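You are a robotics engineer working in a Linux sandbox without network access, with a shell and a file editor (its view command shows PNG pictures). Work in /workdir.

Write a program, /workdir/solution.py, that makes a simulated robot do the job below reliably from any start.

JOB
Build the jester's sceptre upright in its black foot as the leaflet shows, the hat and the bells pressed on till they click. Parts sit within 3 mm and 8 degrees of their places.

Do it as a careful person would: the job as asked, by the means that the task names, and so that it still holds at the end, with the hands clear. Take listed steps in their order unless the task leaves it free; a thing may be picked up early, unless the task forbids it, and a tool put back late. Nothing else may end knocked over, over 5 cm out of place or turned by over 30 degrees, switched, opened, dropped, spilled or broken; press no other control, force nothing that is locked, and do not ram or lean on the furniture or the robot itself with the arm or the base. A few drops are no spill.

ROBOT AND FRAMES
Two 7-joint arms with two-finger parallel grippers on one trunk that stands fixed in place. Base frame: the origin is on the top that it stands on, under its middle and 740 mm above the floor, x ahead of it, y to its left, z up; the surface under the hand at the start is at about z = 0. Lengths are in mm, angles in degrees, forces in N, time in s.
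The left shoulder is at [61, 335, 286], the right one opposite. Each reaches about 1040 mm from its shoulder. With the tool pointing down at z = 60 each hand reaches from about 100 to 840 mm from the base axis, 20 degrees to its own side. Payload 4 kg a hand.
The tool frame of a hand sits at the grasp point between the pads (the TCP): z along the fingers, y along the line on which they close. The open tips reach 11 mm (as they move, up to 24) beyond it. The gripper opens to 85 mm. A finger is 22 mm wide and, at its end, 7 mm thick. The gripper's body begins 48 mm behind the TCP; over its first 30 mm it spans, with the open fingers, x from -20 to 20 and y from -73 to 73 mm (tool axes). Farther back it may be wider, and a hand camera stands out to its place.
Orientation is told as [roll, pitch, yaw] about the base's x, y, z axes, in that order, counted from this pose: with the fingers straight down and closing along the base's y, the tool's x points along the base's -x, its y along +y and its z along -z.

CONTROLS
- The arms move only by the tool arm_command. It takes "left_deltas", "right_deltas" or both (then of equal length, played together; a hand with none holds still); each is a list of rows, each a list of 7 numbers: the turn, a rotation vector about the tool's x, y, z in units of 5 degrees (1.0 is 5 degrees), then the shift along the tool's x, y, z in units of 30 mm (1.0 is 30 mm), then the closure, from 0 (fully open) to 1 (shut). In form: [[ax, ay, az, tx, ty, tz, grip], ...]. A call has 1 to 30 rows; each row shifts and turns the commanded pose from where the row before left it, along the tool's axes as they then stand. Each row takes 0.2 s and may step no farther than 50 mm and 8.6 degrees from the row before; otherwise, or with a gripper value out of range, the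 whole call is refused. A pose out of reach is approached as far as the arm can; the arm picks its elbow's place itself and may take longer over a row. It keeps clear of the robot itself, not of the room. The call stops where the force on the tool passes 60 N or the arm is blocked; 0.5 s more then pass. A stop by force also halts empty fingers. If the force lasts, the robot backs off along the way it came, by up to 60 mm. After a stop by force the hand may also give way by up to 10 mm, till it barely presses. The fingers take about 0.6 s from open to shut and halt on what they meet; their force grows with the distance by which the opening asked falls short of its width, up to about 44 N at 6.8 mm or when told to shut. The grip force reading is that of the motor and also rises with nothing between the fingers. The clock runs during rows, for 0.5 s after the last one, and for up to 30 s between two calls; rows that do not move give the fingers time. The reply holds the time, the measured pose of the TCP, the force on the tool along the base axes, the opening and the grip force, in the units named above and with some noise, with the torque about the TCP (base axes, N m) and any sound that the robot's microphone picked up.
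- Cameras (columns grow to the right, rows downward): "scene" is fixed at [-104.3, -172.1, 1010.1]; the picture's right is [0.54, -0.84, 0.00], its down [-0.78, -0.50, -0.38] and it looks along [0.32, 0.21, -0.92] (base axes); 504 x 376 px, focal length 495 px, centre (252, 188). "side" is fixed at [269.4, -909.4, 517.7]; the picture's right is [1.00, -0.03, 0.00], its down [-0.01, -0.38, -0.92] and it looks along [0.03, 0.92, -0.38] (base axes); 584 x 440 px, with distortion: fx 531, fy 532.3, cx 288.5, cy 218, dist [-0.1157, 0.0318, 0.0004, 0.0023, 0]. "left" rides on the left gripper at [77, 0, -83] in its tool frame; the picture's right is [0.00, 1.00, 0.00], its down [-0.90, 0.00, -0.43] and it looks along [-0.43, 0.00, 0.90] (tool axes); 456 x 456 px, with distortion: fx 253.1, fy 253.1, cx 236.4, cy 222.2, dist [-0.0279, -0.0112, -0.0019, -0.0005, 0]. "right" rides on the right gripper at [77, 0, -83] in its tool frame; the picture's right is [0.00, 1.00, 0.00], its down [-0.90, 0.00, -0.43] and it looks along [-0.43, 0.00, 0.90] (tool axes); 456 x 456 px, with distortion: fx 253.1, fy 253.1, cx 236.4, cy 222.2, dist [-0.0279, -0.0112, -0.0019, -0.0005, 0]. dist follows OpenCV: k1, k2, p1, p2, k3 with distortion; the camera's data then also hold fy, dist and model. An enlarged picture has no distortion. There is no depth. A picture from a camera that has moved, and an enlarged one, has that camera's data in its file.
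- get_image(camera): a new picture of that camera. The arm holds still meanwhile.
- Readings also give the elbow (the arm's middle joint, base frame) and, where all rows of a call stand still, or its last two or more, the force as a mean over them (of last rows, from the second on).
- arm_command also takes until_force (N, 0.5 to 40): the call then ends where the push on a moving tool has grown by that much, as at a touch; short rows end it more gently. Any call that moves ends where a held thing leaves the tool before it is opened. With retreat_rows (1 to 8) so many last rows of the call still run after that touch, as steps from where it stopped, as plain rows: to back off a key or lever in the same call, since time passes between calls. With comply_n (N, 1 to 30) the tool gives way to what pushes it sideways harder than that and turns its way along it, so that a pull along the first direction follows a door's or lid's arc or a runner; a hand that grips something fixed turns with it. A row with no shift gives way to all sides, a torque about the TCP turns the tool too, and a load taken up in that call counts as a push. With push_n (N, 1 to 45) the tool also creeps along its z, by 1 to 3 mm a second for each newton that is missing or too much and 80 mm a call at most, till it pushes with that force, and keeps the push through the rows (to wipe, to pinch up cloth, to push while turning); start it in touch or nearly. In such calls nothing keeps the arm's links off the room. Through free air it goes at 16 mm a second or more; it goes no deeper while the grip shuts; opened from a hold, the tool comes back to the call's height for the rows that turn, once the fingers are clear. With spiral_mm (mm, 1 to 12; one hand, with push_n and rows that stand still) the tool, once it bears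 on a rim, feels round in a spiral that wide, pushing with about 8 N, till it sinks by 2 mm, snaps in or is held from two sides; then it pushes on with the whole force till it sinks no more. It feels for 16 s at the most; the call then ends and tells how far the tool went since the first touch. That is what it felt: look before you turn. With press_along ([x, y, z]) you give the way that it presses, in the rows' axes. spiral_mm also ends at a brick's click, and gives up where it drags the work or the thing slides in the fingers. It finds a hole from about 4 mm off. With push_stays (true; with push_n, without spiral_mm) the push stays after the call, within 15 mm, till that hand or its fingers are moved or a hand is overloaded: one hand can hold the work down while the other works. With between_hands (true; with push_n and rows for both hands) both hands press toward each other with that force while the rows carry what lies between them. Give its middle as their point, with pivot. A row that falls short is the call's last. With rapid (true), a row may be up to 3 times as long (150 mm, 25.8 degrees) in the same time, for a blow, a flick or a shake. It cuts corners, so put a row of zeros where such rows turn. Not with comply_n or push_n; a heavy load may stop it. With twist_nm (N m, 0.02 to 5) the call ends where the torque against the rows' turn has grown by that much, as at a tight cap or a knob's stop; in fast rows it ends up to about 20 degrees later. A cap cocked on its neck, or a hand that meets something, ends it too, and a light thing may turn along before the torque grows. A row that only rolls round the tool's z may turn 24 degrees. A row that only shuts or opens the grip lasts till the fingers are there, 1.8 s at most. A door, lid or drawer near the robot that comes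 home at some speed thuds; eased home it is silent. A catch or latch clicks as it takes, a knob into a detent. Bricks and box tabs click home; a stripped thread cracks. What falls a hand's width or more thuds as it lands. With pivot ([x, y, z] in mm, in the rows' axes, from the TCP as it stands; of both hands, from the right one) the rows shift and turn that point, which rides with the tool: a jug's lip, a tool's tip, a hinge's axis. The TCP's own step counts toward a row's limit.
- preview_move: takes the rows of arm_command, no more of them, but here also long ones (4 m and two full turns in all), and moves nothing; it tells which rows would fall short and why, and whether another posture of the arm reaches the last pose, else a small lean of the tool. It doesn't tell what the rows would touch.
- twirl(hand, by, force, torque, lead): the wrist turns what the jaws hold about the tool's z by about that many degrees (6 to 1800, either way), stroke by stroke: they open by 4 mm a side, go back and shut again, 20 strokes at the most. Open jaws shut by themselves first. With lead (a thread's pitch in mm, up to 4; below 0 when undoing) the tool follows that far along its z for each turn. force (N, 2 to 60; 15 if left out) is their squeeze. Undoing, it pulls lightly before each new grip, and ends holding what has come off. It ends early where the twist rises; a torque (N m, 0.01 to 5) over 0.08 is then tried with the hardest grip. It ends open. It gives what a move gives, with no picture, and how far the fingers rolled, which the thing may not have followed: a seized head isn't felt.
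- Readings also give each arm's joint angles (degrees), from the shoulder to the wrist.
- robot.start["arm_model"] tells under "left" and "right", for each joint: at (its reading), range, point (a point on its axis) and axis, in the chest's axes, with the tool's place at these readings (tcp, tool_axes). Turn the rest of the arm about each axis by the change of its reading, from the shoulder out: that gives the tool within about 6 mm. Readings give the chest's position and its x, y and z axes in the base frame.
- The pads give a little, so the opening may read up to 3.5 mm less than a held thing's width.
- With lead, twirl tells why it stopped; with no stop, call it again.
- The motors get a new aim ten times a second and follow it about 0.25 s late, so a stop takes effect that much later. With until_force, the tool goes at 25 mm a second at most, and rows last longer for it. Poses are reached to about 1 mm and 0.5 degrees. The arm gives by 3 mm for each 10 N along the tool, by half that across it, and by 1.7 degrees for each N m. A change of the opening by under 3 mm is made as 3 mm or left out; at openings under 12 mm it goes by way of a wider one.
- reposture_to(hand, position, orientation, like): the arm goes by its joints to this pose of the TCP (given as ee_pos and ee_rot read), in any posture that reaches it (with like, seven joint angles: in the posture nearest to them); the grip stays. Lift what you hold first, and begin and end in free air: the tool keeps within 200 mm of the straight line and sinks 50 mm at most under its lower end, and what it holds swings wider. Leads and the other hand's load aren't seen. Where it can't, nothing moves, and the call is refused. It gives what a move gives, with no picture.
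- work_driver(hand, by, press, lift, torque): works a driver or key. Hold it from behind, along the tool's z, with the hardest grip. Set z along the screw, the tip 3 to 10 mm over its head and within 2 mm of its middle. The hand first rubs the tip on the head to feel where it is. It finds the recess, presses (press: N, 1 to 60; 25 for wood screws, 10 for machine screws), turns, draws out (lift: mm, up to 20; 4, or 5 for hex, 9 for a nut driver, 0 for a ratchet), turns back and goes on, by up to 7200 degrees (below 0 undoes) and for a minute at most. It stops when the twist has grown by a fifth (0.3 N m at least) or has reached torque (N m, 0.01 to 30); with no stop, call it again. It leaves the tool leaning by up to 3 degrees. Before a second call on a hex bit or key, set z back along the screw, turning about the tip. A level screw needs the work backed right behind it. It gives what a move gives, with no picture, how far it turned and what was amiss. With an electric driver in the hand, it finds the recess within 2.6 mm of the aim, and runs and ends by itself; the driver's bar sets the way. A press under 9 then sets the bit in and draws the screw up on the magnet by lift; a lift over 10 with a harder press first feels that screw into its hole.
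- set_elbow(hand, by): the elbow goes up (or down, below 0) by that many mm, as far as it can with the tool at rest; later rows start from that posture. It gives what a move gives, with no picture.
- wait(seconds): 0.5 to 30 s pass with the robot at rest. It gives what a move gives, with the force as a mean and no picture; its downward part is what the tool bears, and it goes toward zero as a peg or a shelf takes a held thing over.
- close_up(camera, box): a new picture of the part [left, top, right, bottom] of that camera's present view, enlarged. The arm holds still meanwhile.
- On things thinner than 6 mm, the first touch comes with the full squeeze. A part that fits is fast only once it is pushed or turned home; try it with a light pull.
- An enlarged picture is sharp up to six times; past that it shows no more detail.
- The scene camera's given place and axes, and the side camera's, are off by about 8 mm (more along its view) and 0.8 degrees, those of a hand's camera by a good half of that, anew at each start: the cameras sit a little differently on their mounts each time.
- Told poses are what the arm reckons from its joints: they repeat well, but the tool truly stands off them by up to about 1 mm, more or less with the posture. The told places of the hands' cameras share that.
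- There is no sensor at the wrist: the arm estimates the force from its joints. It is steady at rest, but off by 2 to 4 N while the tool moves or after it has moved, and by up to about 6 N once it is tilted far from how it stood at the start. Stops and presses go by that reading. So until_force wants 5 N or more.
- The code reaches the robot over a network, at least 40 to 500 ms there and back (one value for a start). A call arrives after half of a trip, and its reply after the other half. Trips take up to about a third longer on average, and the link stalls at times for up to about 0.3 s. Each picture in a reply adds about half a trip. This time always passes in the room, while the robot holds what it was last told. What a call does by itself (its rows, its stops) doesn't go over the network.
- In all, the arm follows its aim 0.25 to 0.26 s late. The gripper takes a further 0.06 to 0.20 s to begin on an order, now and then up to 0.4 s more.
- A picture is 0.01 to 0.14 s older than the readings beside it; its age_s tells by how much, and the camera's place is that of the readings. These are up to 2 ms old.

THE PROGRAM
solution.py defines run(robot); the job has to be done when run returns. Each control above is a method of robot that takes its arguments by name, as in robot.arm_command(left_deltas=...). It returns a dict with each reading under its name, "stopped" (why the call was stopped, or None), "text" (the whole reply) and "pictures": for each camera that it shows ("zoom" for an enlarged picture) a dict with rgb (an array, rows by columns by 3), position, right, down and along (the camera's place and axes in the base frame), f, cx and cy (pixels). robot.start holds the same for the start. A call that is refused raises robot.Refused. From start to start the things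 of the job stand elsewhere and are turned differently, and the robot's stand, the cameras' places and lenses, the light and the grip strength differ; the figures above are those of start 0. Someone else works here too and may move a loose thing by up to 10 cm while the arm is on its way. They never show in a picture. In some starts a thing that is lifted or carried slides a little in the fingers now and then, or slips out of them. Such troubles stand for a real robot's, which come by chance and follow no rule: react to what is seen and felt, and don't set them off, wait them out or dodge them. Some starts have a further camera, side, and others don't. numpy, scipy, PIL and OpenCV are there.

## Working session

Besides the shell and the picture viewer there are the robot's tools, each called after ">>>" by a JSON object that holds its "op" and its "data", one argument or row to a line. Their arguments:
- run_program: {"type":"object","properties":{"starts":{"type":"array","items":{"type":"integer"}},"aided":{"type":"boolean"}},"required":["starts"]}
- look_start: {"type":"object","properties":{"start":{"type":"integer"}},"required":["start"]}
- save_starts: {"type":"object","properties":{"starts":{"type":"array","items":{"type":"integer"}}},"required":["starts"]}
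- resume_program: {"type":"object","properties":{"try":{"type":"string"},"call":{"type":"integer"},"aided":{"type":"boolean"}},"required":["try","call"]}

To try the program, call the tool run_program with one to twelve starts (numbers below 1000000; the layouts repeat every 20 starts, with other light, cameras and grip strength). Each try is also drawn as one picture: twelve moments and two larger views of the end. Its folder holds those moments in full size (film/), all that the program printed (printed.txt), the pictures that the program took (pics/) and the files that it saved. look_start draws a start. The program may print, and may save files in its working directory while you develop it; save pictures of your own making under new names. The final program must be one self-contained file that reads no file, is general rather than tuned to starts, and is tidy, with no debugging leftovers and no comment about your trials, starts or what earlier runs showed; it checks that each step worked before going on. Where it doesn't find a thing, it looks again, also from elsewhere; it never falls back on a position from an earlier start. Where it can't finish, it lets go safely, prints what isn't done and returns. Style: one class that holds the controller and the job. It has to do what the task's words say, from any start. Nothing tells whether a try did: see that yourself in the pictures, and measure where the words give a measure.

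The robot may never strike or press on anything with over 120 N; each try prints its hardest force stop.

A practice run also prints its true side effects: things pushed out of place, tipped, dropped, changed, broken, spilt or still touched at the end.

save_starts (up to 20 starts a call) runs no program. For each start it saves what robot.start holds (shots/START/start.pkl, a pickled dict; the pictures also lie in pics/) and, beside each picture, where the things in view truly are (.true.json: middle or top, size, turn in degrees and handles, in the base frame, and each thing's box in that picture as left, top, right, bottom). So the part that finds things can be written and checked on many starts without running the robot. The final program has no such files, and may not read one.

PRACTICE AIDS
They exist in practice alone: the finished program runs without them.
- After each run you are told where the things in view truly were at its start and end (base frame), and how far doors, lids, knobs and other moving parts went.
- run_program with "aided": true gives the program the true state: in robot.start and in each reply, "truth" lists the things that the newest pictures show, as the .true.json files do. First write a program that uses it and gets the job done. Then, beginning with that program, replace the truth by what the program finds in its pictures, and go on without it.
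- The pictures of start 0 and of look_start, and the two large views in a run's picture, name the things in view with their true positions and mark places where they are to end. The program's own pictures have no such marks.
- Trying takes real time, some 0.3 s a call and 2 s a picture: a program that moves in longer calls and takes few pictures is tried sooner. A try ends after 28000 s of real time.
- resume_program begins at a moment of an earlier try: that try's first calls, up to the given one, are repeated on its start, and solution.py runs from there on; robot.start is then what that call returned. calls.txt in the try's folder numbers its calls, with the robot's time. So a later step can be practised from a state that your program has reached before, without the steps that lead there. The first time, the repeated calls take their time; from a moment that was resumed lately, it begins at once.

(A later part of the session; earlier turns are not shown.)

```bash
cd /workdir; cat tools/mk.sh; cat tools/off.py; wc -l src/*.py
```

```text
cd /workdir; cat src/{a_head,b_shapes,c_motion,d_vision,e_find,f_job}.py > solution.py; [ "$1" = final ] || cat src/x_collect.py >> solution.py; python3 -c "exec(open('solution.py').read())"
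import os
exec(''.join(open(f'/workdir/src/{n}.py').read() for n in 'a_head b_shapes c_motion d_vision e_find f_job x_collect'.split() if os.path.exists(f'/workdir/src/{n}.py')));exec(open('/workdir/tools/fake.py').read())
import sys;sys.path.insert(0,'/workdir/tools')
from mont import mont
np.set_printoptions(suppress=True,precision=2,linewidth=200)
RUNS=['009_start0']+[f'010_start{i}' for i in(1,2,3)]+[f'011_start{i}' for i in(5,7,9,11,12,13)]
def load(R,cal=True):
    data,_,cams=pickle.load(open(f'/workdir/runs/{R}/data.pkl','rb'))
    f,s=setup(int(R.split('start')[1])%20);s.cameras=cams
    if cal: s.correction,s.places['foot']=pickle.load(open(f'/workdir/tmp/cal_{R}.pkl','rb'))
    return s,data
def draw(s,v,items,label='',size=456):
    k=size/v.rgb.shape[1];im=v.rgb[...,::-1].astype(np.float32);im=np.clip(im*min(2,220/np.percentile(im,99)),0,255).astype(np.uint8)
    im=cv2.resize(im,None,fx=k,fy=k,interpolation=cv2.INTER_CUBIC)
    for n,P in items:
        for p in s.trace(v,n,P)[1]: cv2.circle(im,tuple(int(x) for x in np.round(((p+.5)*k-.5)*8)),7,(255,255,0),-1,cv2.LINE_AA,3)
    cv2.putText(im,label,(3,13),0,.45,(0,255,255),1);return im
def profile(items,rs,zs):
    """edge evidence for level circles over (z, r); items: (builder, view, pose)"""
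    E=np.zeros((len(zs),len(rs)));a=np.arange(0,360,4.)
    for s,v,P in items:
        S=s.slopes(v)
        for i,z in enumerate(zs):
            pts=rs[:,None,None]*heading(a)+z*UP
            px=s.project(v,apply(P,pts));t=unit(s.project(v,apply(P,pts+.1*heading(a+90)))-px)
            xx,yy,xy=np.moveaxis(cv2.remap(S,np.float32(px),None,cv2.INTER_LINEAR),2,0)
            ac=t[...,1]**2*xx+t[...,0]**2*yy-2*t[...,0]*t[...,1]*xy
            E[i]+=np.sqrt(np.sqrt(np.maximum(ac-2*(xx+yy-ac),0))).mean(1)
    return E/len(items)
def peaks(E,rs,zs,n=10):
    m=(E==ndimage.maximum_filter(E,(9,5)));i,j=np.nonzero(m);o=np.argsort(-E[i,j])[:n]
    return [(f'z{zs[i[k]]:.1f} r{rs[j[k]]:.2f} {E[i[k],j[k]]:.2f}') for k in o]
  135 src/a_head.py
  205 src/b_shapes.py
  331 src/c_motion.py
  205 src/d_vision.py
  197 src/e_find.py
  403 src/f_job.py
   69 src/x_collect.py
 1545 total
```

```bash
cd /workdir; cat tools/mont.py; cat tools/fake.py; cat src/x_collect.py; P=runs/024_start118/pics; python3 tools/mont.py tmp/a.png 4 0.8 $P/000_scene.png $P/014_right.png $P/018_zoom.png $P/026_zoom.png $P/030_zoom.png $P/034_zoom.png $P/039_zoom.png $P/044_zoom.png $P/055_zoom.png $P/065_zoom.png $P/068_zoom.png $P/074_zoom.png
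```

```text
import sys,cv2,numpy as np
def mont(out,files,cols=2,scale=1.0):
    ims=[cv2.imread(f) if isinstance(f,str) else f for f in files]
    ims=[cv2.resize(i,None,fx=scale,fy=scale,interpolation=cv2.INTER_CUBIC if scale>1 else cv2.INTER_AREA) for i in ims]
    h=max(i.shape[0] for i in ims);w=max(i.shape[1] for i in ims)
    rows=(len(ims)+cols-1)//cols
    M=np.zeros((rows*h,cols*w,3),np.uint8)
    for k,i in enumerate(ims):
        i=i.copy()
        if isinstance(files[k],str):
            p=files[k].split('/')
            cv2.putText(i,(p[-3][-14:]+' ' if len(p)>2 else '')+p[-1][:-4],(3,12),0,0.4,(0,255,255),1)
        M[k//cols*h:k//cols*h+i.shape[0],k%cols*w:k%cols*w+i.shape[1]]=i
    cv2.imwrite(out,M)
if __name__=='__main__':
    mont(sys.argv[1],sys.argv[4:],int(sys.argv[2]),float(sys.argv[3]))
"""kinematic stand-in; exec after the solution source"""
import pickle,json,glob
class Fake:
    class Refused(Exception):pass
    def __init__(s,start):
        s.start=pickle.load(open(f'/workdir/shots/{start}/start.pkl','rb'))
        s.k=SceptreBuilder(s);s.q={h:s.k.joints(h) for h in HANDS};s.T={h:s.k.kinematics(h,s.q[h][None])[0][0] for h in HANDS};s.g={h:85. for h in HANDS};s.width=0;s.rows=0
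        s.start.update(s.rep())
        for h in HANDS: s.start['pictures'][h].update(s.cam(h))
        s.truth=[]
        for f in glob.glob(f'/workdir/shots/{start}/pics/*.true.json'):
            for t in json.load(open(f))['things']:
                if not any(t['name']==u['name'] and t.get('centre')==u.get('centre') for u in s.truth): s.truth.append(t)
    def cam(s,h):
        C=s.T[h]@MOUNT;return dict(position=C[:3,3],right=C[:3,0],down=C[:3,1],along=C[:3,2])
    def rep(s,text=''):
        r={'stopped':None,'text':text,'chest position':s.start['chest position'],'time_s':s.rows*.2}
        for h in HANDS:
            r.update({h+'_ee_pos':list(s.T[h][:3,3]),h+'_ee_rot':list(Rotation.from_matrix((s.T[h]@DOWN)[:3,:3]).as_euler('xyz',degrees=True)),h+'_finger_gap':s.g[h],h+'_wrist_force':[0,0,0],h+'_joint angles':list(s.q[h]),h+'_gripper_force':0})
        return r
    def ik(s,h,q,T):
        lo,hi=np.transpose(s.k.arms[h]['range'])
        for _ in range(12):
            P,pl,ax=[x[0] for x in s.k.kinematics(h,q[None])]
            e=np.r_[(T-P)[:3,3]/300,np.radians(turn_of(T@inverse(P)))]
            if length(e)<1e-4:break
            J=np.c_[np.cross(ax,P[:3,3]-pl)/300,ax]
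            q=np.clip(q+np.clip(np.degrees(J@np.linalg.solve(J.T@J+1e-4*np.eye(6),e)),-20,20),lo,hi)
        return q,length(e)<.01
    def follow(s,h,rows):
        q,T=s.q[h],s.T[h]
        for r in rows:
            N=T@frame(np.array(r[3:6])*30,np.array(r[:3])*5);q2,ok=s.ik(h,q,N)
            if not ok:return q,T,False
            q,T=q2,N
        return q,T,True
    def arm_command(s,left_deltas=None,right_deltas=None,**k):
        h,rows=('left',left_deltas) if left_deltas else('right',right_deltas)
        assert len(rows)<=30 and all(length(r[:3])*5<8.6 and length(r[3:6])*30<50 for r in rows)
        s.q[h],s.T[h],ok=s.follow(h,rows);s.g[h]=max(85*(1-rows[-1][6]),s.width);s.rows+=len(rows);s.q3=max(getattr(s,'q3',0),abs(s.q[h][2])*(s.rows>80))
        return s.rep('' if ok else 'out of reach')
    def preview_move(s,left_deltas=None,right_deltas=None):
        h,rows=('left',left_deltas) if left_deltas else('right',right_deltas)
        assert len(rows)<=30
        return {'text':'ok' if s.follow(h,rows)[2] else 'short'}
    def reposture_to(s,hand,position,orientation,like):
        T=frame(position,Rotation.from_euler('xyz',orientation,degrees=True).as_rotvec(degrees=True))@DOWN
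        s.q[hand],ok=s.ik(hand,np.array(like),T);assert ok;s.T[hand]=T;return s.rep()
    def set_elbow(s,hand,by):
        q=s.q[hand].copy()
        for _ in range(40):
            c=[s.ik(hand,q+np.eye(7)[2]*d,s.T[hand]) for d in(0,-8,8)]
            z=[s.k.kinematics(hand,t[None])[1][0,3,2]-1e3*(not ok) for t,ok in c]
            if np.argmax(z)==0:break
            q=c[np.argmax(z)][0]
        s.q[hand]=q;s.elbows=getattr(s,'elbows',0)+1;return s.rep()
def setup(start,cls=None):
    f=Fake(start);s=(cls or SceptreBuilder)(f);b=iter(BELLS)
    for t in f.truth:
        n=NAMES.get(t['name']) or (next(b) if t['name']=='gold bell' else None)
        if n:s.places[n]=true_pose(t)
    s.places['foot']=upright(s.places['stick'][:3,3]*(1,1,0)+(-120,215,11))
    s.places['stand']=upright(s.places['stick'][:3,3]*(1,1,0)+11*UP);s.board=s.places['foot'][:3,3]*(1,1,0)+(45,0,0)
    return f,s

import pickle, time
def log(*a):
    with open('log.txt','a') as f: print(*a,file=f)
NAMES={'striped stick':'stick','large lilac ruff':'lilac ruff','small pink ruff':'pink ruff','jester head':'head','jester hat':'hat','iron foot':'foot',**{b:b for b in BEADS}}
def true_pose(t):
    return upright(t['centre'],t['yaw'])@frame(turn=(t['tilt'],0,0))@upright((0,0,-t['size'][2]/2),90)
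class Spy:
    def __init__(s,r): s.r=r;s.start=r.start;s.Refused=r.Refused;s.truth={};s.bells=[];s.see(r.start);s.n=0
    def see(s,rep):
        bells=[]
        for t in rep.get('truth',[]):
            if t['name'] in NAMES: s.truth[NAMES[t['name']]]=t
            if t['name']=='gold bell': bells.append(t)
        free=list(BELLS)
        D=lambda t,b: length(np.array(t['centre'])-s.truth[b]['centre']) if b in s.truth else 50
        for t in sorted(bells,key=lambda t:min(D(t,b) for b in BELLS)):
            b=min(free,key=lambda b:D(t,b));free.remove(b);s.truth[b]=t
    def __getattr__(s,k):
        def call(**a):
            rep=getattr(s.r,k)(**a);s.see(rep);s.n+=1
            for l in rep['text'].split('\n'):
                if k not in('close_up','get_image') and not l.startswith(('left_','right_','chest','time_s','every row')) and k not in('set_elbow','preview_move') and 'joints allow' not in l and 'as much as was asked' not in l: log('   !',s.n,k,l[:250])
            return rep
        return call
def brief(x):
    if isinstance(x,np.ndarray) and x.shape==(4,4): return f"({x[0,3]:.1f},{x[1,3]:.1f},{x[2,3]:.1f} y{yaw_of(x):.1f} t{tilt_of(x):.1f})"
    if isinstance(x,(float,np.floating)): return f"{x:.1f}"
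    return str(x)[:40] if isinstance(x,(str,int,list,set,tuple)) else ''
class Dev(SceptreBuilder):
    data=None;stage=''
    def view(s,c,p):
        v=super().view(c,p)
        if s.data is not None:
            v.id=len(s.data);s.data.append((s.stage,s.held and s.held.name,SimpleNamespace(**vars(v)),dict(s.robot.truth),dict(s.places),dict(s.correction),s.held and s.held.grasp))
        return v
    quiet=0
    def locate(s,n,v,g):
        s.quiet+=1;r=super().locate(n,v,g);views=[v];s.quiet-=1
        if r is not None: log('    locate',n,views[0].id,brief(r),s.err(n,r))
        return r
    def err(s,n,P):
        n={'tip':'stick','handle':'stick','tenon':'stick'}.get(n,n)
        if n not in s.robot.truth: return ''
        T=min((true_pose(s.robot.truth[b]) for b in (BELLS if n in BELLS else [n]) if b in s.robot.truth),key=lambda T:length((T-P)[:3,3]))
        return f"err {(apply(P,SHAPES[n].middle*(n in ROUND))-apply(T,SHAPES[n].middle*(n in ROUND))).round(1)} y{wrap(yaw_of(P)-yaw_of(T),45 if n in RUFFS else 1e-3 if n in BEADS+BELLS else 360):.0f} T{tilt_of(T):.0f}"
    def align_turned(s,n,P,turns,views,*a):
        s.quiet+=1;r=super().align_turned(n,P,turns,views,*a);s.quiet-=1
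        if not s.quiet: log('    fit',n,views[-1].id,brief(r[0]),f"{r[1]:.2f}",s.err(n,r[0]))
        return r
    def align(s,n,P,views,*a):
        r=super().align(n,P,views,*a)
        if not s.quiet: log('    fit',n,views[-1].id,brief(r[0]),f"{r[1]:.2f}",s.err(n,r[0]))
        return r
def traced(k):
    def f(s,*a):
        s.stage=k;log('' if k=='add' else ' ',k,f"#{s.robot.n}",*map(brief,a),*([a[1].hand,round(a[1].cost),round(a[1].turn),s.to_polar(a[1].hand,a[1].grip).round()] if k=='grip' else [brief(s.tool(s.held.hand)@s.held.grasp),s.gap(s.held.hand)] if k=='let_go' else []))
        try: r=getattr(SceptreBuilder,k)(s,*a)
        except Exception as e:
            if k in('add','get_ready','put_back'): log('FAIL',k,f"#{s.robot.n}",e)
            raise
        return r
    return f
for k in 'add get_ready park survey calibrate examine grip measure_sceptre insert let_go inspect turn_back press put_back'.split(): setattr(Dev,k,traced(k))
def run(robot):
    s=Dev(Spy(robot));t=time.time();s.data=[]
    try: s.build()
    finally:
        pickle.dump((s.data,None,s.cameras),open('data.pkl','wb'));log('real',round(time.time()-t),'cpu',round(time.process_time()))
```

```bash
cd /workdir; cat src/e_find.py
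```

```text
    # ---- Finding the parts by their colours ----

    @staticmethod
    def colours(view):
        """A mask for each colour, with the board's wood as the measure of cast and brightness."""
        if view.colours is None:
            red, green, blue = cv2.split(np.log(cv2.GaussianBlur(view.rgb.astype(np.float32), (0, 0), 0.8) + 6))
            tint = red - green + 1j * (blue - green)
            wood = np.abs(tint - WOOD) < 0.14
            if wood.mean() > 0.05:
                tint += WOOD - np.median(tint[wood].real) - 1j * np.median(tint[wood].imag)
            light = blue - np.median(blue[wood] if wood.any() else blue)
            hue, strength = np.angle(tint, deg=True), np.abs(tint)
            view.colours = {name: (np.abs(wrap(hue - angle)) < tolerance) & (strength > least)
                            for name, (angle, tolerance, least) in HUES.items()}
            view.colours.update(wood=np.abs(tint - WOOD) < 0.17, white=(strength < 0.19) & (light > 0.2),
                                black=(strength < 0.2) & (light < 0.2))
        return view.colours

    def unclaimed(self, view, name):
        """The picture's colour masks without what other known parts cover."""
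        free = np.ones(view.rgb.shape[:2], np.uint8)
        for other in self.places.keys() - {name, "stand"}:
            balls = self.balls(other, self.places[other])
            depths = np.maximum(apply(inverse(self.eye(view)), balls[:, :3])[:, 2], 50)
            for pixel, radius in zip(self.project(view, balls[:, :3]), (balls[:, 3] + 2) * view.focal[0] / depths):
                cv2.circle(free, (int(pixel[0]), int(pixel[1])), int(radius), 0, -1)
        return {colour: free * mask for colour, mask in self.colours(view).items()}

    def sample(self, view, mask, points):
        return ndimage.map_coordinates(mask, self.project(view, points).T[::-1], order=0).T

    def likeness(self, view, masks, marks, pose, shifts=np.zeros((1, 3))):
        """How well a part's colour marks agree with the picture, for each shift of its pose."""
        return sum(weight * self.sample(view, masks[colour], apply(pose, points) + shifts[:, None]).mean(1)
                   for colour, weight, points in marks)

    def floor(self, points):
        """The height of the board or the table under these points."""
        return BOARD_TOP * np.all(np.abs(points - self.board)[..., :2] < BOARD_HALF + 4, -1)

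    def ground(self, middle, half, step=3.0):
        """A grid of points on the board and on the table round it."""
        x, y = np.meshgrid(*(np.arange(at - far, at + far, step) for at, far in zip(middle, half)))
        points = np.c_[x.ravel(), y.ravel(), np.full(x.size, BOARD_TOP)]
        if self.board is None:
            return points
        points[:, 2] = self.floor(points)
        return points[points[:, 0] < self.board[0] + BOARD_HALF[0] + 45]

    def overlooks(self, view, points):
        """Which points the picture shows from steeply enough above."""
        rays = self.eye(view)[:3, 3] - points
        return self.in_sight(view, points, 10) & (length(rays[..., :2]) < 0.85 * rays[..., 2])

    def locate(self, name, view, ground):
        """Where on this ground the view shows the part; None if it doesn't."""
        best, highest, marks, masks = None, 0.95, MARKS[name], self.unclaimed(view, name)
        spots = ground[self.overlooks(view, ground + marks[0][2].mean(0))]
        spots = spots[self.likeness(view, masks, marks[:1], resting_poses(name)[0][0], spots) > 0.3 * marks[0][1]]
        for poses in resting_poses(name) if len(spots) else ():
            scores = np.array([self.likeness(view, masks, marks, pose, spots) for pose in poses])
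            for _ in range(3):
                turn, index = np.unravel_index(scores.argmax(), scores.shape)
                score, near = scores[turn, index], length(spots - spots[index]) < 25
                if score < (0.75 if name == "foot" else 0.45):
                    break
                middle = spots[near & (scores[turn] > score - 0.05)].mean(0)
                pose, found = self.align_turned(
                    name, moved(poses[turn], middle), fan(18 * (name in RUFFS), 9),
                    [view], (4, 4, 0, 0, 0, 6 * (name in ("hat", *RUFFS))), 5)
                if score + found > highest:
                    best, highest = pose, score + found
                scores[:, near] = 0
        return best

    def take_stock(self, view, names=MARKS):
        """Brings the loose parts' places up to date with what the view shows."""
        for name in (name for name in names if name != "foot" and name not in self.built):
            pose = self.places.pop(name, None)
            if pose is None or (self.overlooks(view, self.balls(name, pose)[:, :3]).all()
                                and self.likeness(view, self.unclaimed(view, name), MARKS[name], pose) < 0.6):
                pose = self.locate(name, view, self.ground(self.board, BOARD_HALF + (150, 60)))
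            if pose is not None:
                self.places[name] = pose
                if name == "stick":
                    self.places["stand"] = upright((*pose[:2, 3], BOARD_TOP))

    def find_foot(self, hand):
        """Looks over the table ahead for the foot, on whose board everything lies."""
        for x, y in product((280, 400), (-60, -220, 120)):
            point = np.array([x, y, BOARD_TOP])
            self.look_at(hand, point, 410 * UP, 170)
            foot = self.locate("foot", self.picture(hand), self.ground(point, (260, 330), 5))
            if foot is not None:
                self.places["foot"] = foot
                self.board = apply(foot, (45, 0, -BOARD_TOP))
                return
        raise RuntimeError("the foot is nowhere to be seen")

    def survey(self, hand, wanted):
        """Looks over the board, from one place after another, until these parts have been seen afresh."""
        for name in wanted:
            self.places.pop(name, None)
        for x, y in ((0, -140), (0, 140), (60, 0), (-90, -200), (-90, 200), (-120, 0), (60, -220), (60, 220)):
            point = self.board + (x, y, BOARD_TOP)
            try:
                self.look_at(hand, point, 390 * UP, 170)
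            except RuntimeError:
                continue
            self.take_stock(self.close_up(hand, point, 200), MARKS if self.calibrated else wanted)
            if self.places.keys() >= set(wanted):
                return
        raise RuntimeError("not found: " + ", ".join(name for name in wanted if name not in self.places))

    # ---- Measuring a loose part ----

    def find_face(self, poses, views):
        """The head's pose, among these and their turns about its hole, whose mask lies as the views show it."""
        around, up = np.meshgrid(np.arange(-180, 180, 2), np.arange(2, 34, 2))
        (_, brow), (corner, top), (cheek, _) = MASK
        mask = up < np.interp(abs(around), (0, corner), (brow, top))
        mask &= abs(around) < np.interp(up, (0, top), (cheek, corner))
        level, rise, _ = np.moveaxis(heading(up), -1, 0)[..., None]
        normals = level * heading(around + 180) + rise * UP
        scores = np.zeros((len(poses), 180))
        for (index, pose), view in product(enumerate(poses), views):
            points = apply(pose, 21.8 * normals + 19 * UP)
            facing = ((normals @ pose[:3, :3].T) * unit(self.eye(view)[:3, 3] - points)).sum(-1) > 0.1
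            purple = self.sample(view, self.colours(view)["purple"], points)
            votes = (purple - 0.4) * facing * self.in_sight(view, points)
            scores[index] += [(np.roll(mask, step, 1) * votes).sum() for step in range(180)]
        index, step = np.unravel_index(scores.argmax(), scores.shape)
        return poses[index] @ upright(yaw=2 * step)

    def find_hole(self, name, middle, views):
        """The pose of a round part about this middle that lays its rims on the edges in the views."""
        part, rise = SHAPES[name], np.linspace(0 if name in BEADS else -1, 1, 4000)[:, None]
        axes = heading(137.508 * np.arange(len(rise))) * np.sqrt(1 - rise ** 2) + rise * UP
        turns = Rotation.from_rotvec([-swing_to(axis) for axis in axes], degrees=True).as_matrix()
        rims = part.edges[part.edges[:, 5] == 0]
        points, tangents, scores = middle + (rims[:, :3] - part.middle) @ turns, rims[:, 3:] @ turns, 0
        for view in views:
            pixels = self.project(view, points)
            normals = unit(self.project(view, points + 0.1 * tangents) - pixels)[..., ::-1] * (1, -1)
            facing = unit(points - middle) @ unit(self.eye(view)[:3, 3] - middle) > 0.35
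            scores += ((self.agreement(view, pixels, normals) - 0.22) * facing).sum(1)
        return frame(middle, swing_to(axes[np.argmax(scores)])) @ frame(-part.middle)

    def examine_all_round(self, hand, name, pose, view):
        """Fits a part that may lie any way round to this view and more from the sides."""
        views, middle = [view], apply(pose, SHAPES[name].middle)
        for side in bearing(middle - self.stand(hand)) + np.array([90, 180, 270, 0]):
            with suppress(RuntimeError):
                self.look_at(hand, middle, 150 * UP + 120 * heading(side), 20)
                views.append(self.picture_of(hand, name, pose))
        if name in ROUND:
            for _ in range(2):
                pose, _ = self.align(f"ball of {name}", pose, views, (5, 5, 6, 0, 0, 0), 9)
            middle = apply(pose, SHAPES[name].middle)
            pose = self.find_hole(name, middle, views)
            if name == "head":
                pose = self.find_face([pose, turned(pose, 180 * pose[:3, 0], middle)], views)
            pose, _ = self.align(name, pose, views, (1, 1, 1, 3, 3, 3), 0)
        else:
            for leans in (20, 10):
                starts = [pose] + [turned(pose, lean, middle) for lean in leans * heading(np.arange(0, 360, 60))]
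                pose, _ = max((self.align(name, start, views, (5, 5, 6, 9, 9, 6), 9) for start in starts),
                              key=lambda fit: fit[1])
        return self.align(name, pose, [view], (1.5, 1.5, 0.3, 0, 0, 0), 2)

    def examine(self, hand, name, like=None):
        """Measures a loose part from above; False if it is no longer there."""
        pose, part = self.places[name], SHAPES[name]
        point = apply(pose, STICK_LENGTH * UP if name == "stick" else part.middle)
        self.look_at(hand, point, {"stick": 135, "hat": 230}.get(name, 185) * UP, 55 if name == "hat" else 30, like)
        self.take_stock(self.picture(hand))
        if name not in self.places or length(apply(self.places[name], part.middle) - apply(pose, part.middle)) > 25:
            return False
        pose = self.places[name]
        view = self.picture_of(hand, name, pose)
        if name == "hat":
            pose = self.locate(name, view, self.ground(pose[:3, 3], (25, 25), 2))
            if pose is None:
                return False
        rise, lean = (5, 1) if name in RUFFS else (0.7, 0) if name in ROUND else (0.7, 2)
        play = (4, 4, rise, lean, lean, 6 * (name in ("hat", *RUFFS)))
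        turns = fan(21 if name in RUFFS else 6 if name == "hat" and tilt_of(pose) < 45 else 0)
        pose, score = self.align_turned(name, pose, turns, [view], play, 6)
        if name == "head":
            pose, score = self.align(name, self.find_face([pose], [view]), [view], (1, 1, 0.5, 1, 1, 3), 1)
        if name != "stick" and (name in self.upset or score < 0.6):
            pose, score = self.examine_all_round(hand, name, pose, view)
        if score > 0.35:
            self.places[name] = pose
        return score > 0.35
```

```bash
cd /workdir; cat src/f_job.py
```

```text
    # ---- Choosing how to hold a part ----

    def grips(self, name, pose):
        """Tool poses that take the part where it rests, each with a cost."""
        part = SHAPES[name]
        reach, middle = finger_reach(part.width), apply(pose, part.middle)
        if name == "stick":
            return [(upright(apply(pose, 172 * UP), yaw) @ DOWN, 0) for yaw in yaw_of(pose) + np.arange(0, 360, 90)]
        if name == "hat" and tilt_of(pose) > 45:
            side = np.sign(pose[2, 0])
            return [(pose @ frame(8 * UP, (0, side * (90 - slant), 0)) @ upright((reach - 6) * UP, yaw) @ DOWN,
                     abs(slant - 10) / 2) for slant in (-23, -10, 0, 10, 20) for yaw in (0, 180)]
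        step = 180 if name == "hat" else 45 if name in RUFFS else 15
        lowest = middle[2] - part.middle[2] + {"head": 7, "hat": 3}.get(name, 1.6)
        if name in RUFFS:
            lowest -= np.clip(lowest - BOARD_TOP - 3, 0, 5.5)
        grips, span = [], self.opening(name) / 2 + 8
        for yaw, lean in product(yaw_of(pose) + 90 + np.arange(0, 360, step), (0, 8, -8, 16, -16, 24, -24)):
            aside = np.clip(-lean / 3.5, -6, 6) * (name != "hat")
            cosine, sine, _ = heading(abs(lean))
            depth = (middle[2] - lowest - (10 - abs(aside)) * sine) / cosine
            grip = upright(middle, yaw) @ frame(turn=(0, lean, 0)) @ frame((aside, 0, reach - depth)) @ DOWN
            tips = apply(grip, [*product((-10, 10), (-span, 0, span), [reach])])
            if np.all(tips[:, 2] > self.floor(tips)):
                grips.append((grip, 2.5 * abs(lean)))
        return grips

    def seat(self, name):
        """Where the part belongs."""
        if name == "stick":
            return upright(apply(self.places["foot"], SOCKET_FLOOR * UP), yaw_of(self.places["foot"]))
        if name in BELLS:
            peg = PEGS[sum(bell in self.built for bell in BELLS)]
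            return upright(apply(self.places["hat"], peg))
        return upright(apply(self.places["stick"], SEATS[name] * UP), yaw_of(self.places["foot"]))

    @staticmethod
    def opening(name):
        return 30.0 if name == "stick" else SHAPES[name].width + 11.0

    def clearing(self, name):
        """The roomiest place on the board to set a round part's middle down."""
        spots, balls = self.ground(self.board - (40, 0, 0), (30, 220), 20), self.obstacles("right", [name])
        room = (length(spots[:, None, :2] - balls[:, :2]) - balls[:, 3]).min(1)
        return upright(spots[room.argmax()] + SHAPES[name].size / 2 * UP)

    @staticmethod
    def righted(name, pose, grip):
        """A round part about the origin, rolled toward upright as far as the hand can lean with this grip."""
        axis, hole = grip[:3, 1], pose[:3, 2]
        angle = np.degrees(np.arctan2(axis @ np.cross(hole, UP), hole[2]))
        return frame(turn=np.clip(angle, -60, 60) * axis) @ moved(pose, -apply(pose, SHAPES[name].middle))

    def plan(self, name, hands=HANDS):
        """The easiest hand, grip and turn that bring a part onto the sceptre or, if it lies over, nearer upright."""
        pose, gap = self.places[name], self.opening(name)
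        lying = name in ROUND and tilt_of(pose) > 30
        seat = self.clearing(name) if lying else self.seat(name)
        plans = []
        for hand in hands:
            balls = self.obstacles(hand, [name])
            grips = [(grip, cost + 4 * max(9 - room, 0) + 200 * abs(grip[:3, 1] @ pose[:3, 2]))
                     for grip, cost in self.grips(name, pose)
                     if (room := self.hand_room(grip, gap, balls)) > 0.5
                     and self.hand_room(grip @ frame(-50 * UP), gap, balls) > 3]
            if not grips:
                continue
            costs = [cost for _, cost in grips] + self.strain(hand, [grip for grip, _ in grips])
            costs += 6 * (hand != self.at_work) + 15 * len(self.setbacks[hand])
            costs += max(length(pose[:3, 3] - self.stand(hand)) - 520, 0) / 8
            balls = self.obstacles(hand, [name] if lying else [name, *set(self.built) - set(BELLS)])
            options = []
            for index in np.argsort(costs)[:24 if lying or name in ("head", "hat", *RUFFS) else 4]:
                grip = grips[index][0]
                roll = self.righted(name, pose, grip) if lying else np.eye(4)
                for turn, cost in self.turns(name, pose, grip):
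                    end = seat @ upright(yaw=turn) @ roll
                    goal = end @ inverse(pose) @ grip
                    room = self.hand_room(goal, gap, balls)
                    if room > 3:
                        cost += costs[index] + 3 * max(18 - room, 0) + length(turn_of(goal @ inverse(grip))) / 40
                        options.append(SimpleNamespace(cost=cost, hand=hand, grip=grip, goal=goal, turn=turn,
                                                       lying=lying, rest=end if lying else pose))
            strains = self.strain(hand, [moved(option.goal, 50 * UP) for option in options]) if options else []
            plans += [(option.cost + strain, option) for option, strain in zip(options, strains)]
        cost, best = min(plans, key=lambda plan: plan[0], default=(np.inf, None))
        if cost > 300:
            raise RuntimeError(f"no hand can take the {name} where it is")
        return best

    @staticmethod
    def turns(name, pose, grip):
        """The turns about its hole with which a part may go on, each with a cost."""
        if name in BEADS + BELLS or (name not in RUFFS and tilt_of(pose) > 30):
            turns = wrap(np.arange(0, 360, 15) - yaw_of(inverse(pose) @ grip @ DOWN))
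            return [(turn, abs(turn) / 15 * (name == "hat")) for turn in turns]
        return [(turn, 60 * (turn != 0)) for turn in range(0, 360, 45 if name in RUFFS else 360)]

    # ---- Taking a part ----

    def take(self, name):
        """Finds the part, also if it has been moved meanwhile, stands it up if need be, grips it and lifts it."""
        hands = HANDS
        for _ in range(8):
            plan = self.plan(name, hands)
            hand, before = plan.hand, self.places[name]
            self.set_jaws(hand, self.opening(name))
            if not self.examine(hand, name, plan.grip):
                if self.places.get(name, before) is before:
                    self.survey(hand, [name])
                hands = HANDS
                continue
            plan, hands = self.plan(name, hands), HANDS
            if plan.hand != hand:
                hands = [plan.hand]
                continue
            self.travel(hand, plan.grip @ frame((-70 if name == "stick" else -55) * UP))
            pose = self.places[name]
            close = self.picture_of(hand, name, pose)
            seen, score = self.align(name, pose, [close], (1.5, 1.5, 0, 0, 0, 0), 3)
            if score > 0.35 and length((seen - pose)[:3, 3]) < 2.5:
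                self.grip(name, plan)
                if not plan.lying:
                    return
                self.put_back()
        raise RuntimeError(f"the {name} cannot be made out")

    def grip(self, name, plan):
        hand, start = plan.hand, self.aim[plan.hand]
        if not self.slide(hand, plan.grip, 5, until_force=8):
            self.slide(hand, start)
            self.setbacks[hand].append(plan.grip)
            raise RuntimeError(f"the fingers touched something beside the {name}")
        self.settle(hand, plan.grip)
        self.set_jaws(hand, 0)
        if abs(self.gap(hand) - SHAPES[name].width) > 3.5:
            self.set_jaws(hand, self.opening(name))
            self.slide(hand, start)
            raise RuntimeError(f"the fingers missed the {name}")
        self.held = SimpleNamespace(name=name, hand=hand, turn=plan.turn, rest=plan.rest,
                                    grasp=inverse(self.tool(hand)) @ self.places[name])
        self.slide(hand, moved(self.aim[hand], 60 * UP), 7)

    def has_lost_part(self):
        return self.gap(self.held.hand) < 0.6 * SHAPES[self.held.name].width

    def measure_grasp(self):
        """Checks that the part is still in the fingers and measures anew how it sits there."""
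        held = self.held
        if self.has_lost_part():
            raise RuntimeError(f"the {held.name} slipped out of the fingers")
        name = "handle" if held.name == "stick" else held.name
        view = self.picture_of(held.hand, name, self.tool(held.hand) @ held.grasp, 8)
        keyed = name in ("hat", *RUFFS)
        pose, score = self.align_turned(name, view.tool @ held.grasp, fan(24 * keyed), [view],
                                        (2, 0.7, 2.5, 3, 3, 6 * keyed), 6, view.tool[:3, :3])
        if score < 0.4:
            raise RuntimeError(f"the {held.name} sits askew in the fingers")
        if held.name == "stick":
            found, score = self.align_turned("tenon", pose, fan(24, 12), [view], (0.3, 0.3, 0, 0, 0, 6), 0)
            pose = found if score > 0.55 else pose
        held.grasp = inverse(view.tool) @ pose

    # ---- Putting it on ----

    def measure_sceptre(self, hand, name, like):
        """Measures from above the socket, the stick's tip or the hat, whichever takes this part."""
        base = "foot" if name == "stick" else "hat" if name in BELLS else "stick"
        seen, away, span, play = {"foot": ("foot", 290, 55, (3, 3, 0, 0, 0, 2)),
                                  "stick": ("tip", 150, 20, (4, 4, 0, 0, 0, 0)),
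                                  "hat": ("hat", 205, 50, (3, 3, 1, 1, 1, 4))}[base]
        pose = self.places[base]
        for aside in np.array([(0, 0, 0), (30, 0, 20), (-15, -25, 20)]):
            self.look_at(hand, apply(pose, SHAPES[seen].middle), away * UP + aside, span, like)
            view = self.picture_of(hand, seen, pose, 8)
            found, score = self.align_turned(seen, pose, fan(6 * (base == "hat")), [view], play, 7)
            if score > 0.35:
                if base == "stick":
                    root = self.seat("stick")
                    found = root @ frame(turn=swing_to(apply(inverse(root) @ found, SHAPES["tip"].middle)))
                self.places[base] = found
                return
        raise RuntimeError(f"the {base} is not where it was")

    def mount(self, name):
        """Carries the held part over its place and sets it on; one that slips out there may be on as well."""
        held = self.held
        self.measure_grasp()
        goal = self.seat(name) @ upright(yaw=held.turn) @ inverse(held.grasp)
        self.measure_sceptre(held.hand, name, goal if tilt_of(goal @ DOWN) < 45 else None)
        seat = self.seat(name) @ upright(yaw=held.turn)
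        try:
            self.insert(seat)
        except RuntimeError as trouble:
            if not self.has_lost_part():
                raise
            print(f"Trouble: {trouble}")
            self.let_go(seat, max(self.way_in()[0] - self.height_over(seat), 0))
        self.built.append(name)

    def height_over(self, seat):
        return (inverse(seat) @ self.tool(self.held.hand) @ self.held.grasp)[2, 3]

    def way_in(self):
        """Heights over its seat at which the held part first meets it, is let go, and counts as on."""
        name = self.held.name
        if name == "stick":
            return FOOT_HEIGHT - SOCKET_FLOOR, -1.5, 4
        if name in BELLS:
            return PEG_LENGTH, 0, PEG_LENGTH - 2.3
        mouth = STICK_LENGTH - SEATS[name]
        if name == "hat":
            return mouth, 3, 7
        tips = finger_reach(SHAPES[name].width) + 1.5
        lowest = max(max(mouth - PALM_DEPTH, tips) - self.held.grasp[2, 3], 0.3)
        return mouth, lowest, lowest + 10

    def insert(self, seat):
        """Lowers the held part onto a seat, feeling round for the way in where it is blocked, and lets go."""
        held, hand = self.held, self.held.hand
        mouth = height = self.way_in()[0]

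        def tool_at(over, aside=(0, 0, 0)):
            return moved(seat @ frame(over * UP), aside) @ inverse(held.grasp)

        self.clicked = False
        self.travel(hand, tool_at(mouth + 20))
        self.measure_grasp()
        self.slide(hand, tool_at(mouth + 8), 5, until_force=8)
        self.measure_grasp()
        ahead = yaw_of(self.aim[hand] @ DOWN)
        for aside in (*np.zeros((2, 3)), *1.3 * heading(ahead + np.array([0, 180, 90, 270])),
                      *2.4 * heading(ahead + np.arange(0, 360, 45))):
            self.slide(hand, tool_at(height + 3.5, aside), 5)
            self.settle(hand, tool_at(height + 3.5, aside))
            self.slide(hand, tool_at(self.way_in()[1], aside), np.clip(mouth / 12, 1.2, 3), until_force=6)
            self.measure_grasp()
            height = self.height_over(seat)
            if height < self.way_in()[2] or self.clicked:
                self.let_go(seat, mouth - height)
                return
            self.slide(hand, moved(self.aim[hand], 3.5 * UP), 5)
        self.slide(hand, tool_at(mouth + 25), 5)
        raise RuntimeError(f"the {held.name} does not go on")

    def let_go(self, pose, depth):
        """Opens the fingers on a part that now rests in this pose, and draws them clear of it."""
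        name, hand = self.held.name, self.held.hand
        self.set_jaws(hand, self.opening(name))
        self.held, self.places[name] = None, pose
        if tilt_of(self.aim[hand] @ DOWN) > 45:
            self.slide(hand, self.aim[hand] @ frame(-55 * UP), 10)
        else:
            self.slide(hand, moved(self.aim[hand], (depth + (60 if name == "hat" else 35)) * UP), 10)

    def inspect(self, name):
        """Checks by sight that a part sits at its height on the sceptre; gives how far it is turned off."""
        hand, pose = self.at_work or "right", self.places[name]
        keyed = name in ("head", "hat", *RUFFS)
        top = apply(self.places["stick"], STICK_LENGTH * UP)
        for away in [None] * (name not in ("head", "hat")) + [(0, 0, 205), (70, 0, 190), (0, -70, 190)]:
            if away:
                self.look_at(hand, top, np.array(away), 50)
            view = self.picture_of(hand, name, pose)
            turns = fan(21 * keyed)
            if name == "head":
                centred, _ = self.align(name, pose, [view], (2, 2, 0, 0, 0, 0), 4)
                turns = [wrap(yaw_of(self.find_face([centred], [view])) - yaw_of(pose))]
            found, score = self.align_turned(name, pose, turns, [view], (1, 1, 1.5, 1, 1, 6 * keyed), 4)
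            if score > 0.4 and length((found - pose)[:3, 3]) < 4.5:
                self.places[name] = found if keyed else pose
                return keyed * wrap(yaw_of(found) - yaw_of(self.places["foot"]), 45 if name in RUFFS else 360)
        self.built.remove(name)
        self.upset.add(name)
        del self.places[name]
        raise RuntimeError(f"the {name} did not stay on")

    def turn_back(self, name, angle):
        """Grips a part on the stick once more and turns it back by this angle."""
        hand, pose = self.at_work, self.places[name]
        self.set_jaws(hand, self.opening(name))
        grips, costs = zip(*self.grips(name, pose @ upright(yaw=-angle / 2)))
        costs = costs + length(turn_of(np.array(grips) @ inverse(self.aim[hand]))) / 10
        midway = self.easiest(hand, grips, costs, 3, self.built)
        first, last = (turned(midway, side * angle / 2 * pose[:3, 2], pose[:3, 3]) for side in (1, -1))
        depth = STICK_LENGTH - SEATS[name]
        self.travel(hand, moved(first, (depth + (60 if name == "hat" else 25)) * UP))
        start = self.aim[hand]
        if self.slide(hand, first, 5, until_force=8):
            self.settle(hand, first)
            self.set_jaws(hand, 0)
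            self.slide(hand, moved(first, UP))
            self.slide(hand, moved(last, UP))
            self.set_jaws(hand, self.opening(name))
            self.places[name] = pose @ upright(yaw=-angle)
        self.slide(hand, moved(self.aim[hand], (start - self.aim[hand])[2, 3] * UP), 10)

    def press(self, name):
        """Sets the fingertips on the hat's band or on a bell and presses it home."""
        hand, pose = self.at_work, self.places[name]
        gap, top, step = (22, 18, 180) if name == "hat" else (0, 15.4, 15)
        self.set_jaws(hand, gap)
        point = apply(pose, top * UP) + (finger_reach(gap) + 45) * UP
        poses = np.array([upright(point, yaw_of(pose) + 90 + yaw) @ DOWN for yaw in range(0, 360, step)])
        above = self.easiest(hand, poses, length(turn_of(poses @ inverse(self.aim[hand]))) / 10, 3)
        start = moved(above, -40 * UP)
        self.travel(hand, above)
        if self.slide(hand, start, 5, until_force=8):
            self.settle(hand, start)
            self.push_till_click(hand, start, finger_reach(gap) * UP)
        self.slide(hand, above, 10)

    def push_till_click(self, hand, start, tip):
        """Pushes down harder and harder, keeping the yielding tool upright, in place and free of side load."""
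        idle = self.force(hand)
        self.slide(hand, moved(start, -10 * UP), 1.5, until_force=5)
        aim = self.aim[hand]
        while not self.clicked:
            push, drift = self.force(hand) - idle, apply(self.tool(hand), tip) - apply(start, tip)
            aim = turned(aim, turn_of(start @ inverse(self.tool(hand))), apply(aim, tip))
            aim = moved(aim, (0.12 * push - 0.5 * drift) * (1, 1, 0) - 2 * UP)
            if push[2] > HARDEST_PRESS or drift[2] < -11 or length(drift[:2]) > 6 or not self.play(hand, [aim]):
                break
            self.aim[hand] = aim
        self.slide(hand, start, 5)

    # ---- The job ----

    def add(self, name):
        """Does one step of the leaflet, or what is left of it."""
        if name not in self.built:
            if name not in self.places:
                self.survey(self.at_work or "right", [name])
            self.take(name)
            self.mount(name)
        for _ in range(7):
            angle = self.inspect(name)
            if abs(angle) < 2.5 or self.clicked:
                break
            self.turn_back(name, np.clip(angle, -70, 70))
        if abs(angle) > 7:
            raise RuntimeError(f"the {name} is turned off by {angle:.0f} degrees")
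        if name in ("hat", *BELLS) and not self.clicked:
            self.press(name)
            self.inspect(name)
            if not self.clicked:
                raise RuntimeError(f"the {name} did not click")
        self.finished.append(name)

    def put_back(self):
        """Empties the hand: its part goes to its resting place or, should that fail, to a free one next time."""
        held = self.held
        if held is None:
            return
        self.upset.add(held.name)
        self.note(self.robot.wait(seconds=1))
        if self.has_lost_part():
            self.held = None
            del self.places[held.name]
            self.set_jaws(held.hand, self.opening(held.name))
        elif held.name == "stick":
            self.insert(held.rest)
        else:
            rest = held.rest
            held.rest = moved(rest, (self.clearing(held.name) - rest)[:3, 3] * (1, 1, 0))
            self.travel(held.hand, moved(rest, 25 * UP) @ inverse(held.grasp))
            self.slide(held.hand, moved(self.aim[held.hand], -34 * UP), 2, until_force=6)
            self.let_go(rest, 25)

    def persist(self, step, *arguments):
        """Does a step, beginning anew with empty hands where it goes wrong; False if it never works."""
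        self.setbacks = {hand: [] for hand in HANDS}
        for _ in range(ATTEMPTS):
            try:
                self.put_back()
                step(*arguments)
                return True
            except (RuntimeError, self.robot.Refused) as trouble:
                print(f"Trouble: {trouble}")
        return False

    def get_ready(self):
        for hand in HANDS:
            self.park(hand)
        self.find_foot("right")
        self.survey("right", ["stick"])
        for hand in HANDS:
            self.calibrate(hand)
        self.survey("right", ORDER)

    def draw_back(self):
        if self.at_work:
            self.park(self.at_work)

    def build(self):
        done = self.persist(self.get_ready) and all(self.persist(self.add, name) for name in ORDER)
        clear = self.persist(self.draw_back)
        left_over = [name for name in ORDER if name not in self.finished] + ["clearing the hands"] * (not clear)
        print("The sceptre is built." if done and clear else "Not done: " + ", ".join(left_over))


def run(robot):
    SceptreBuilder(robot).build()
```

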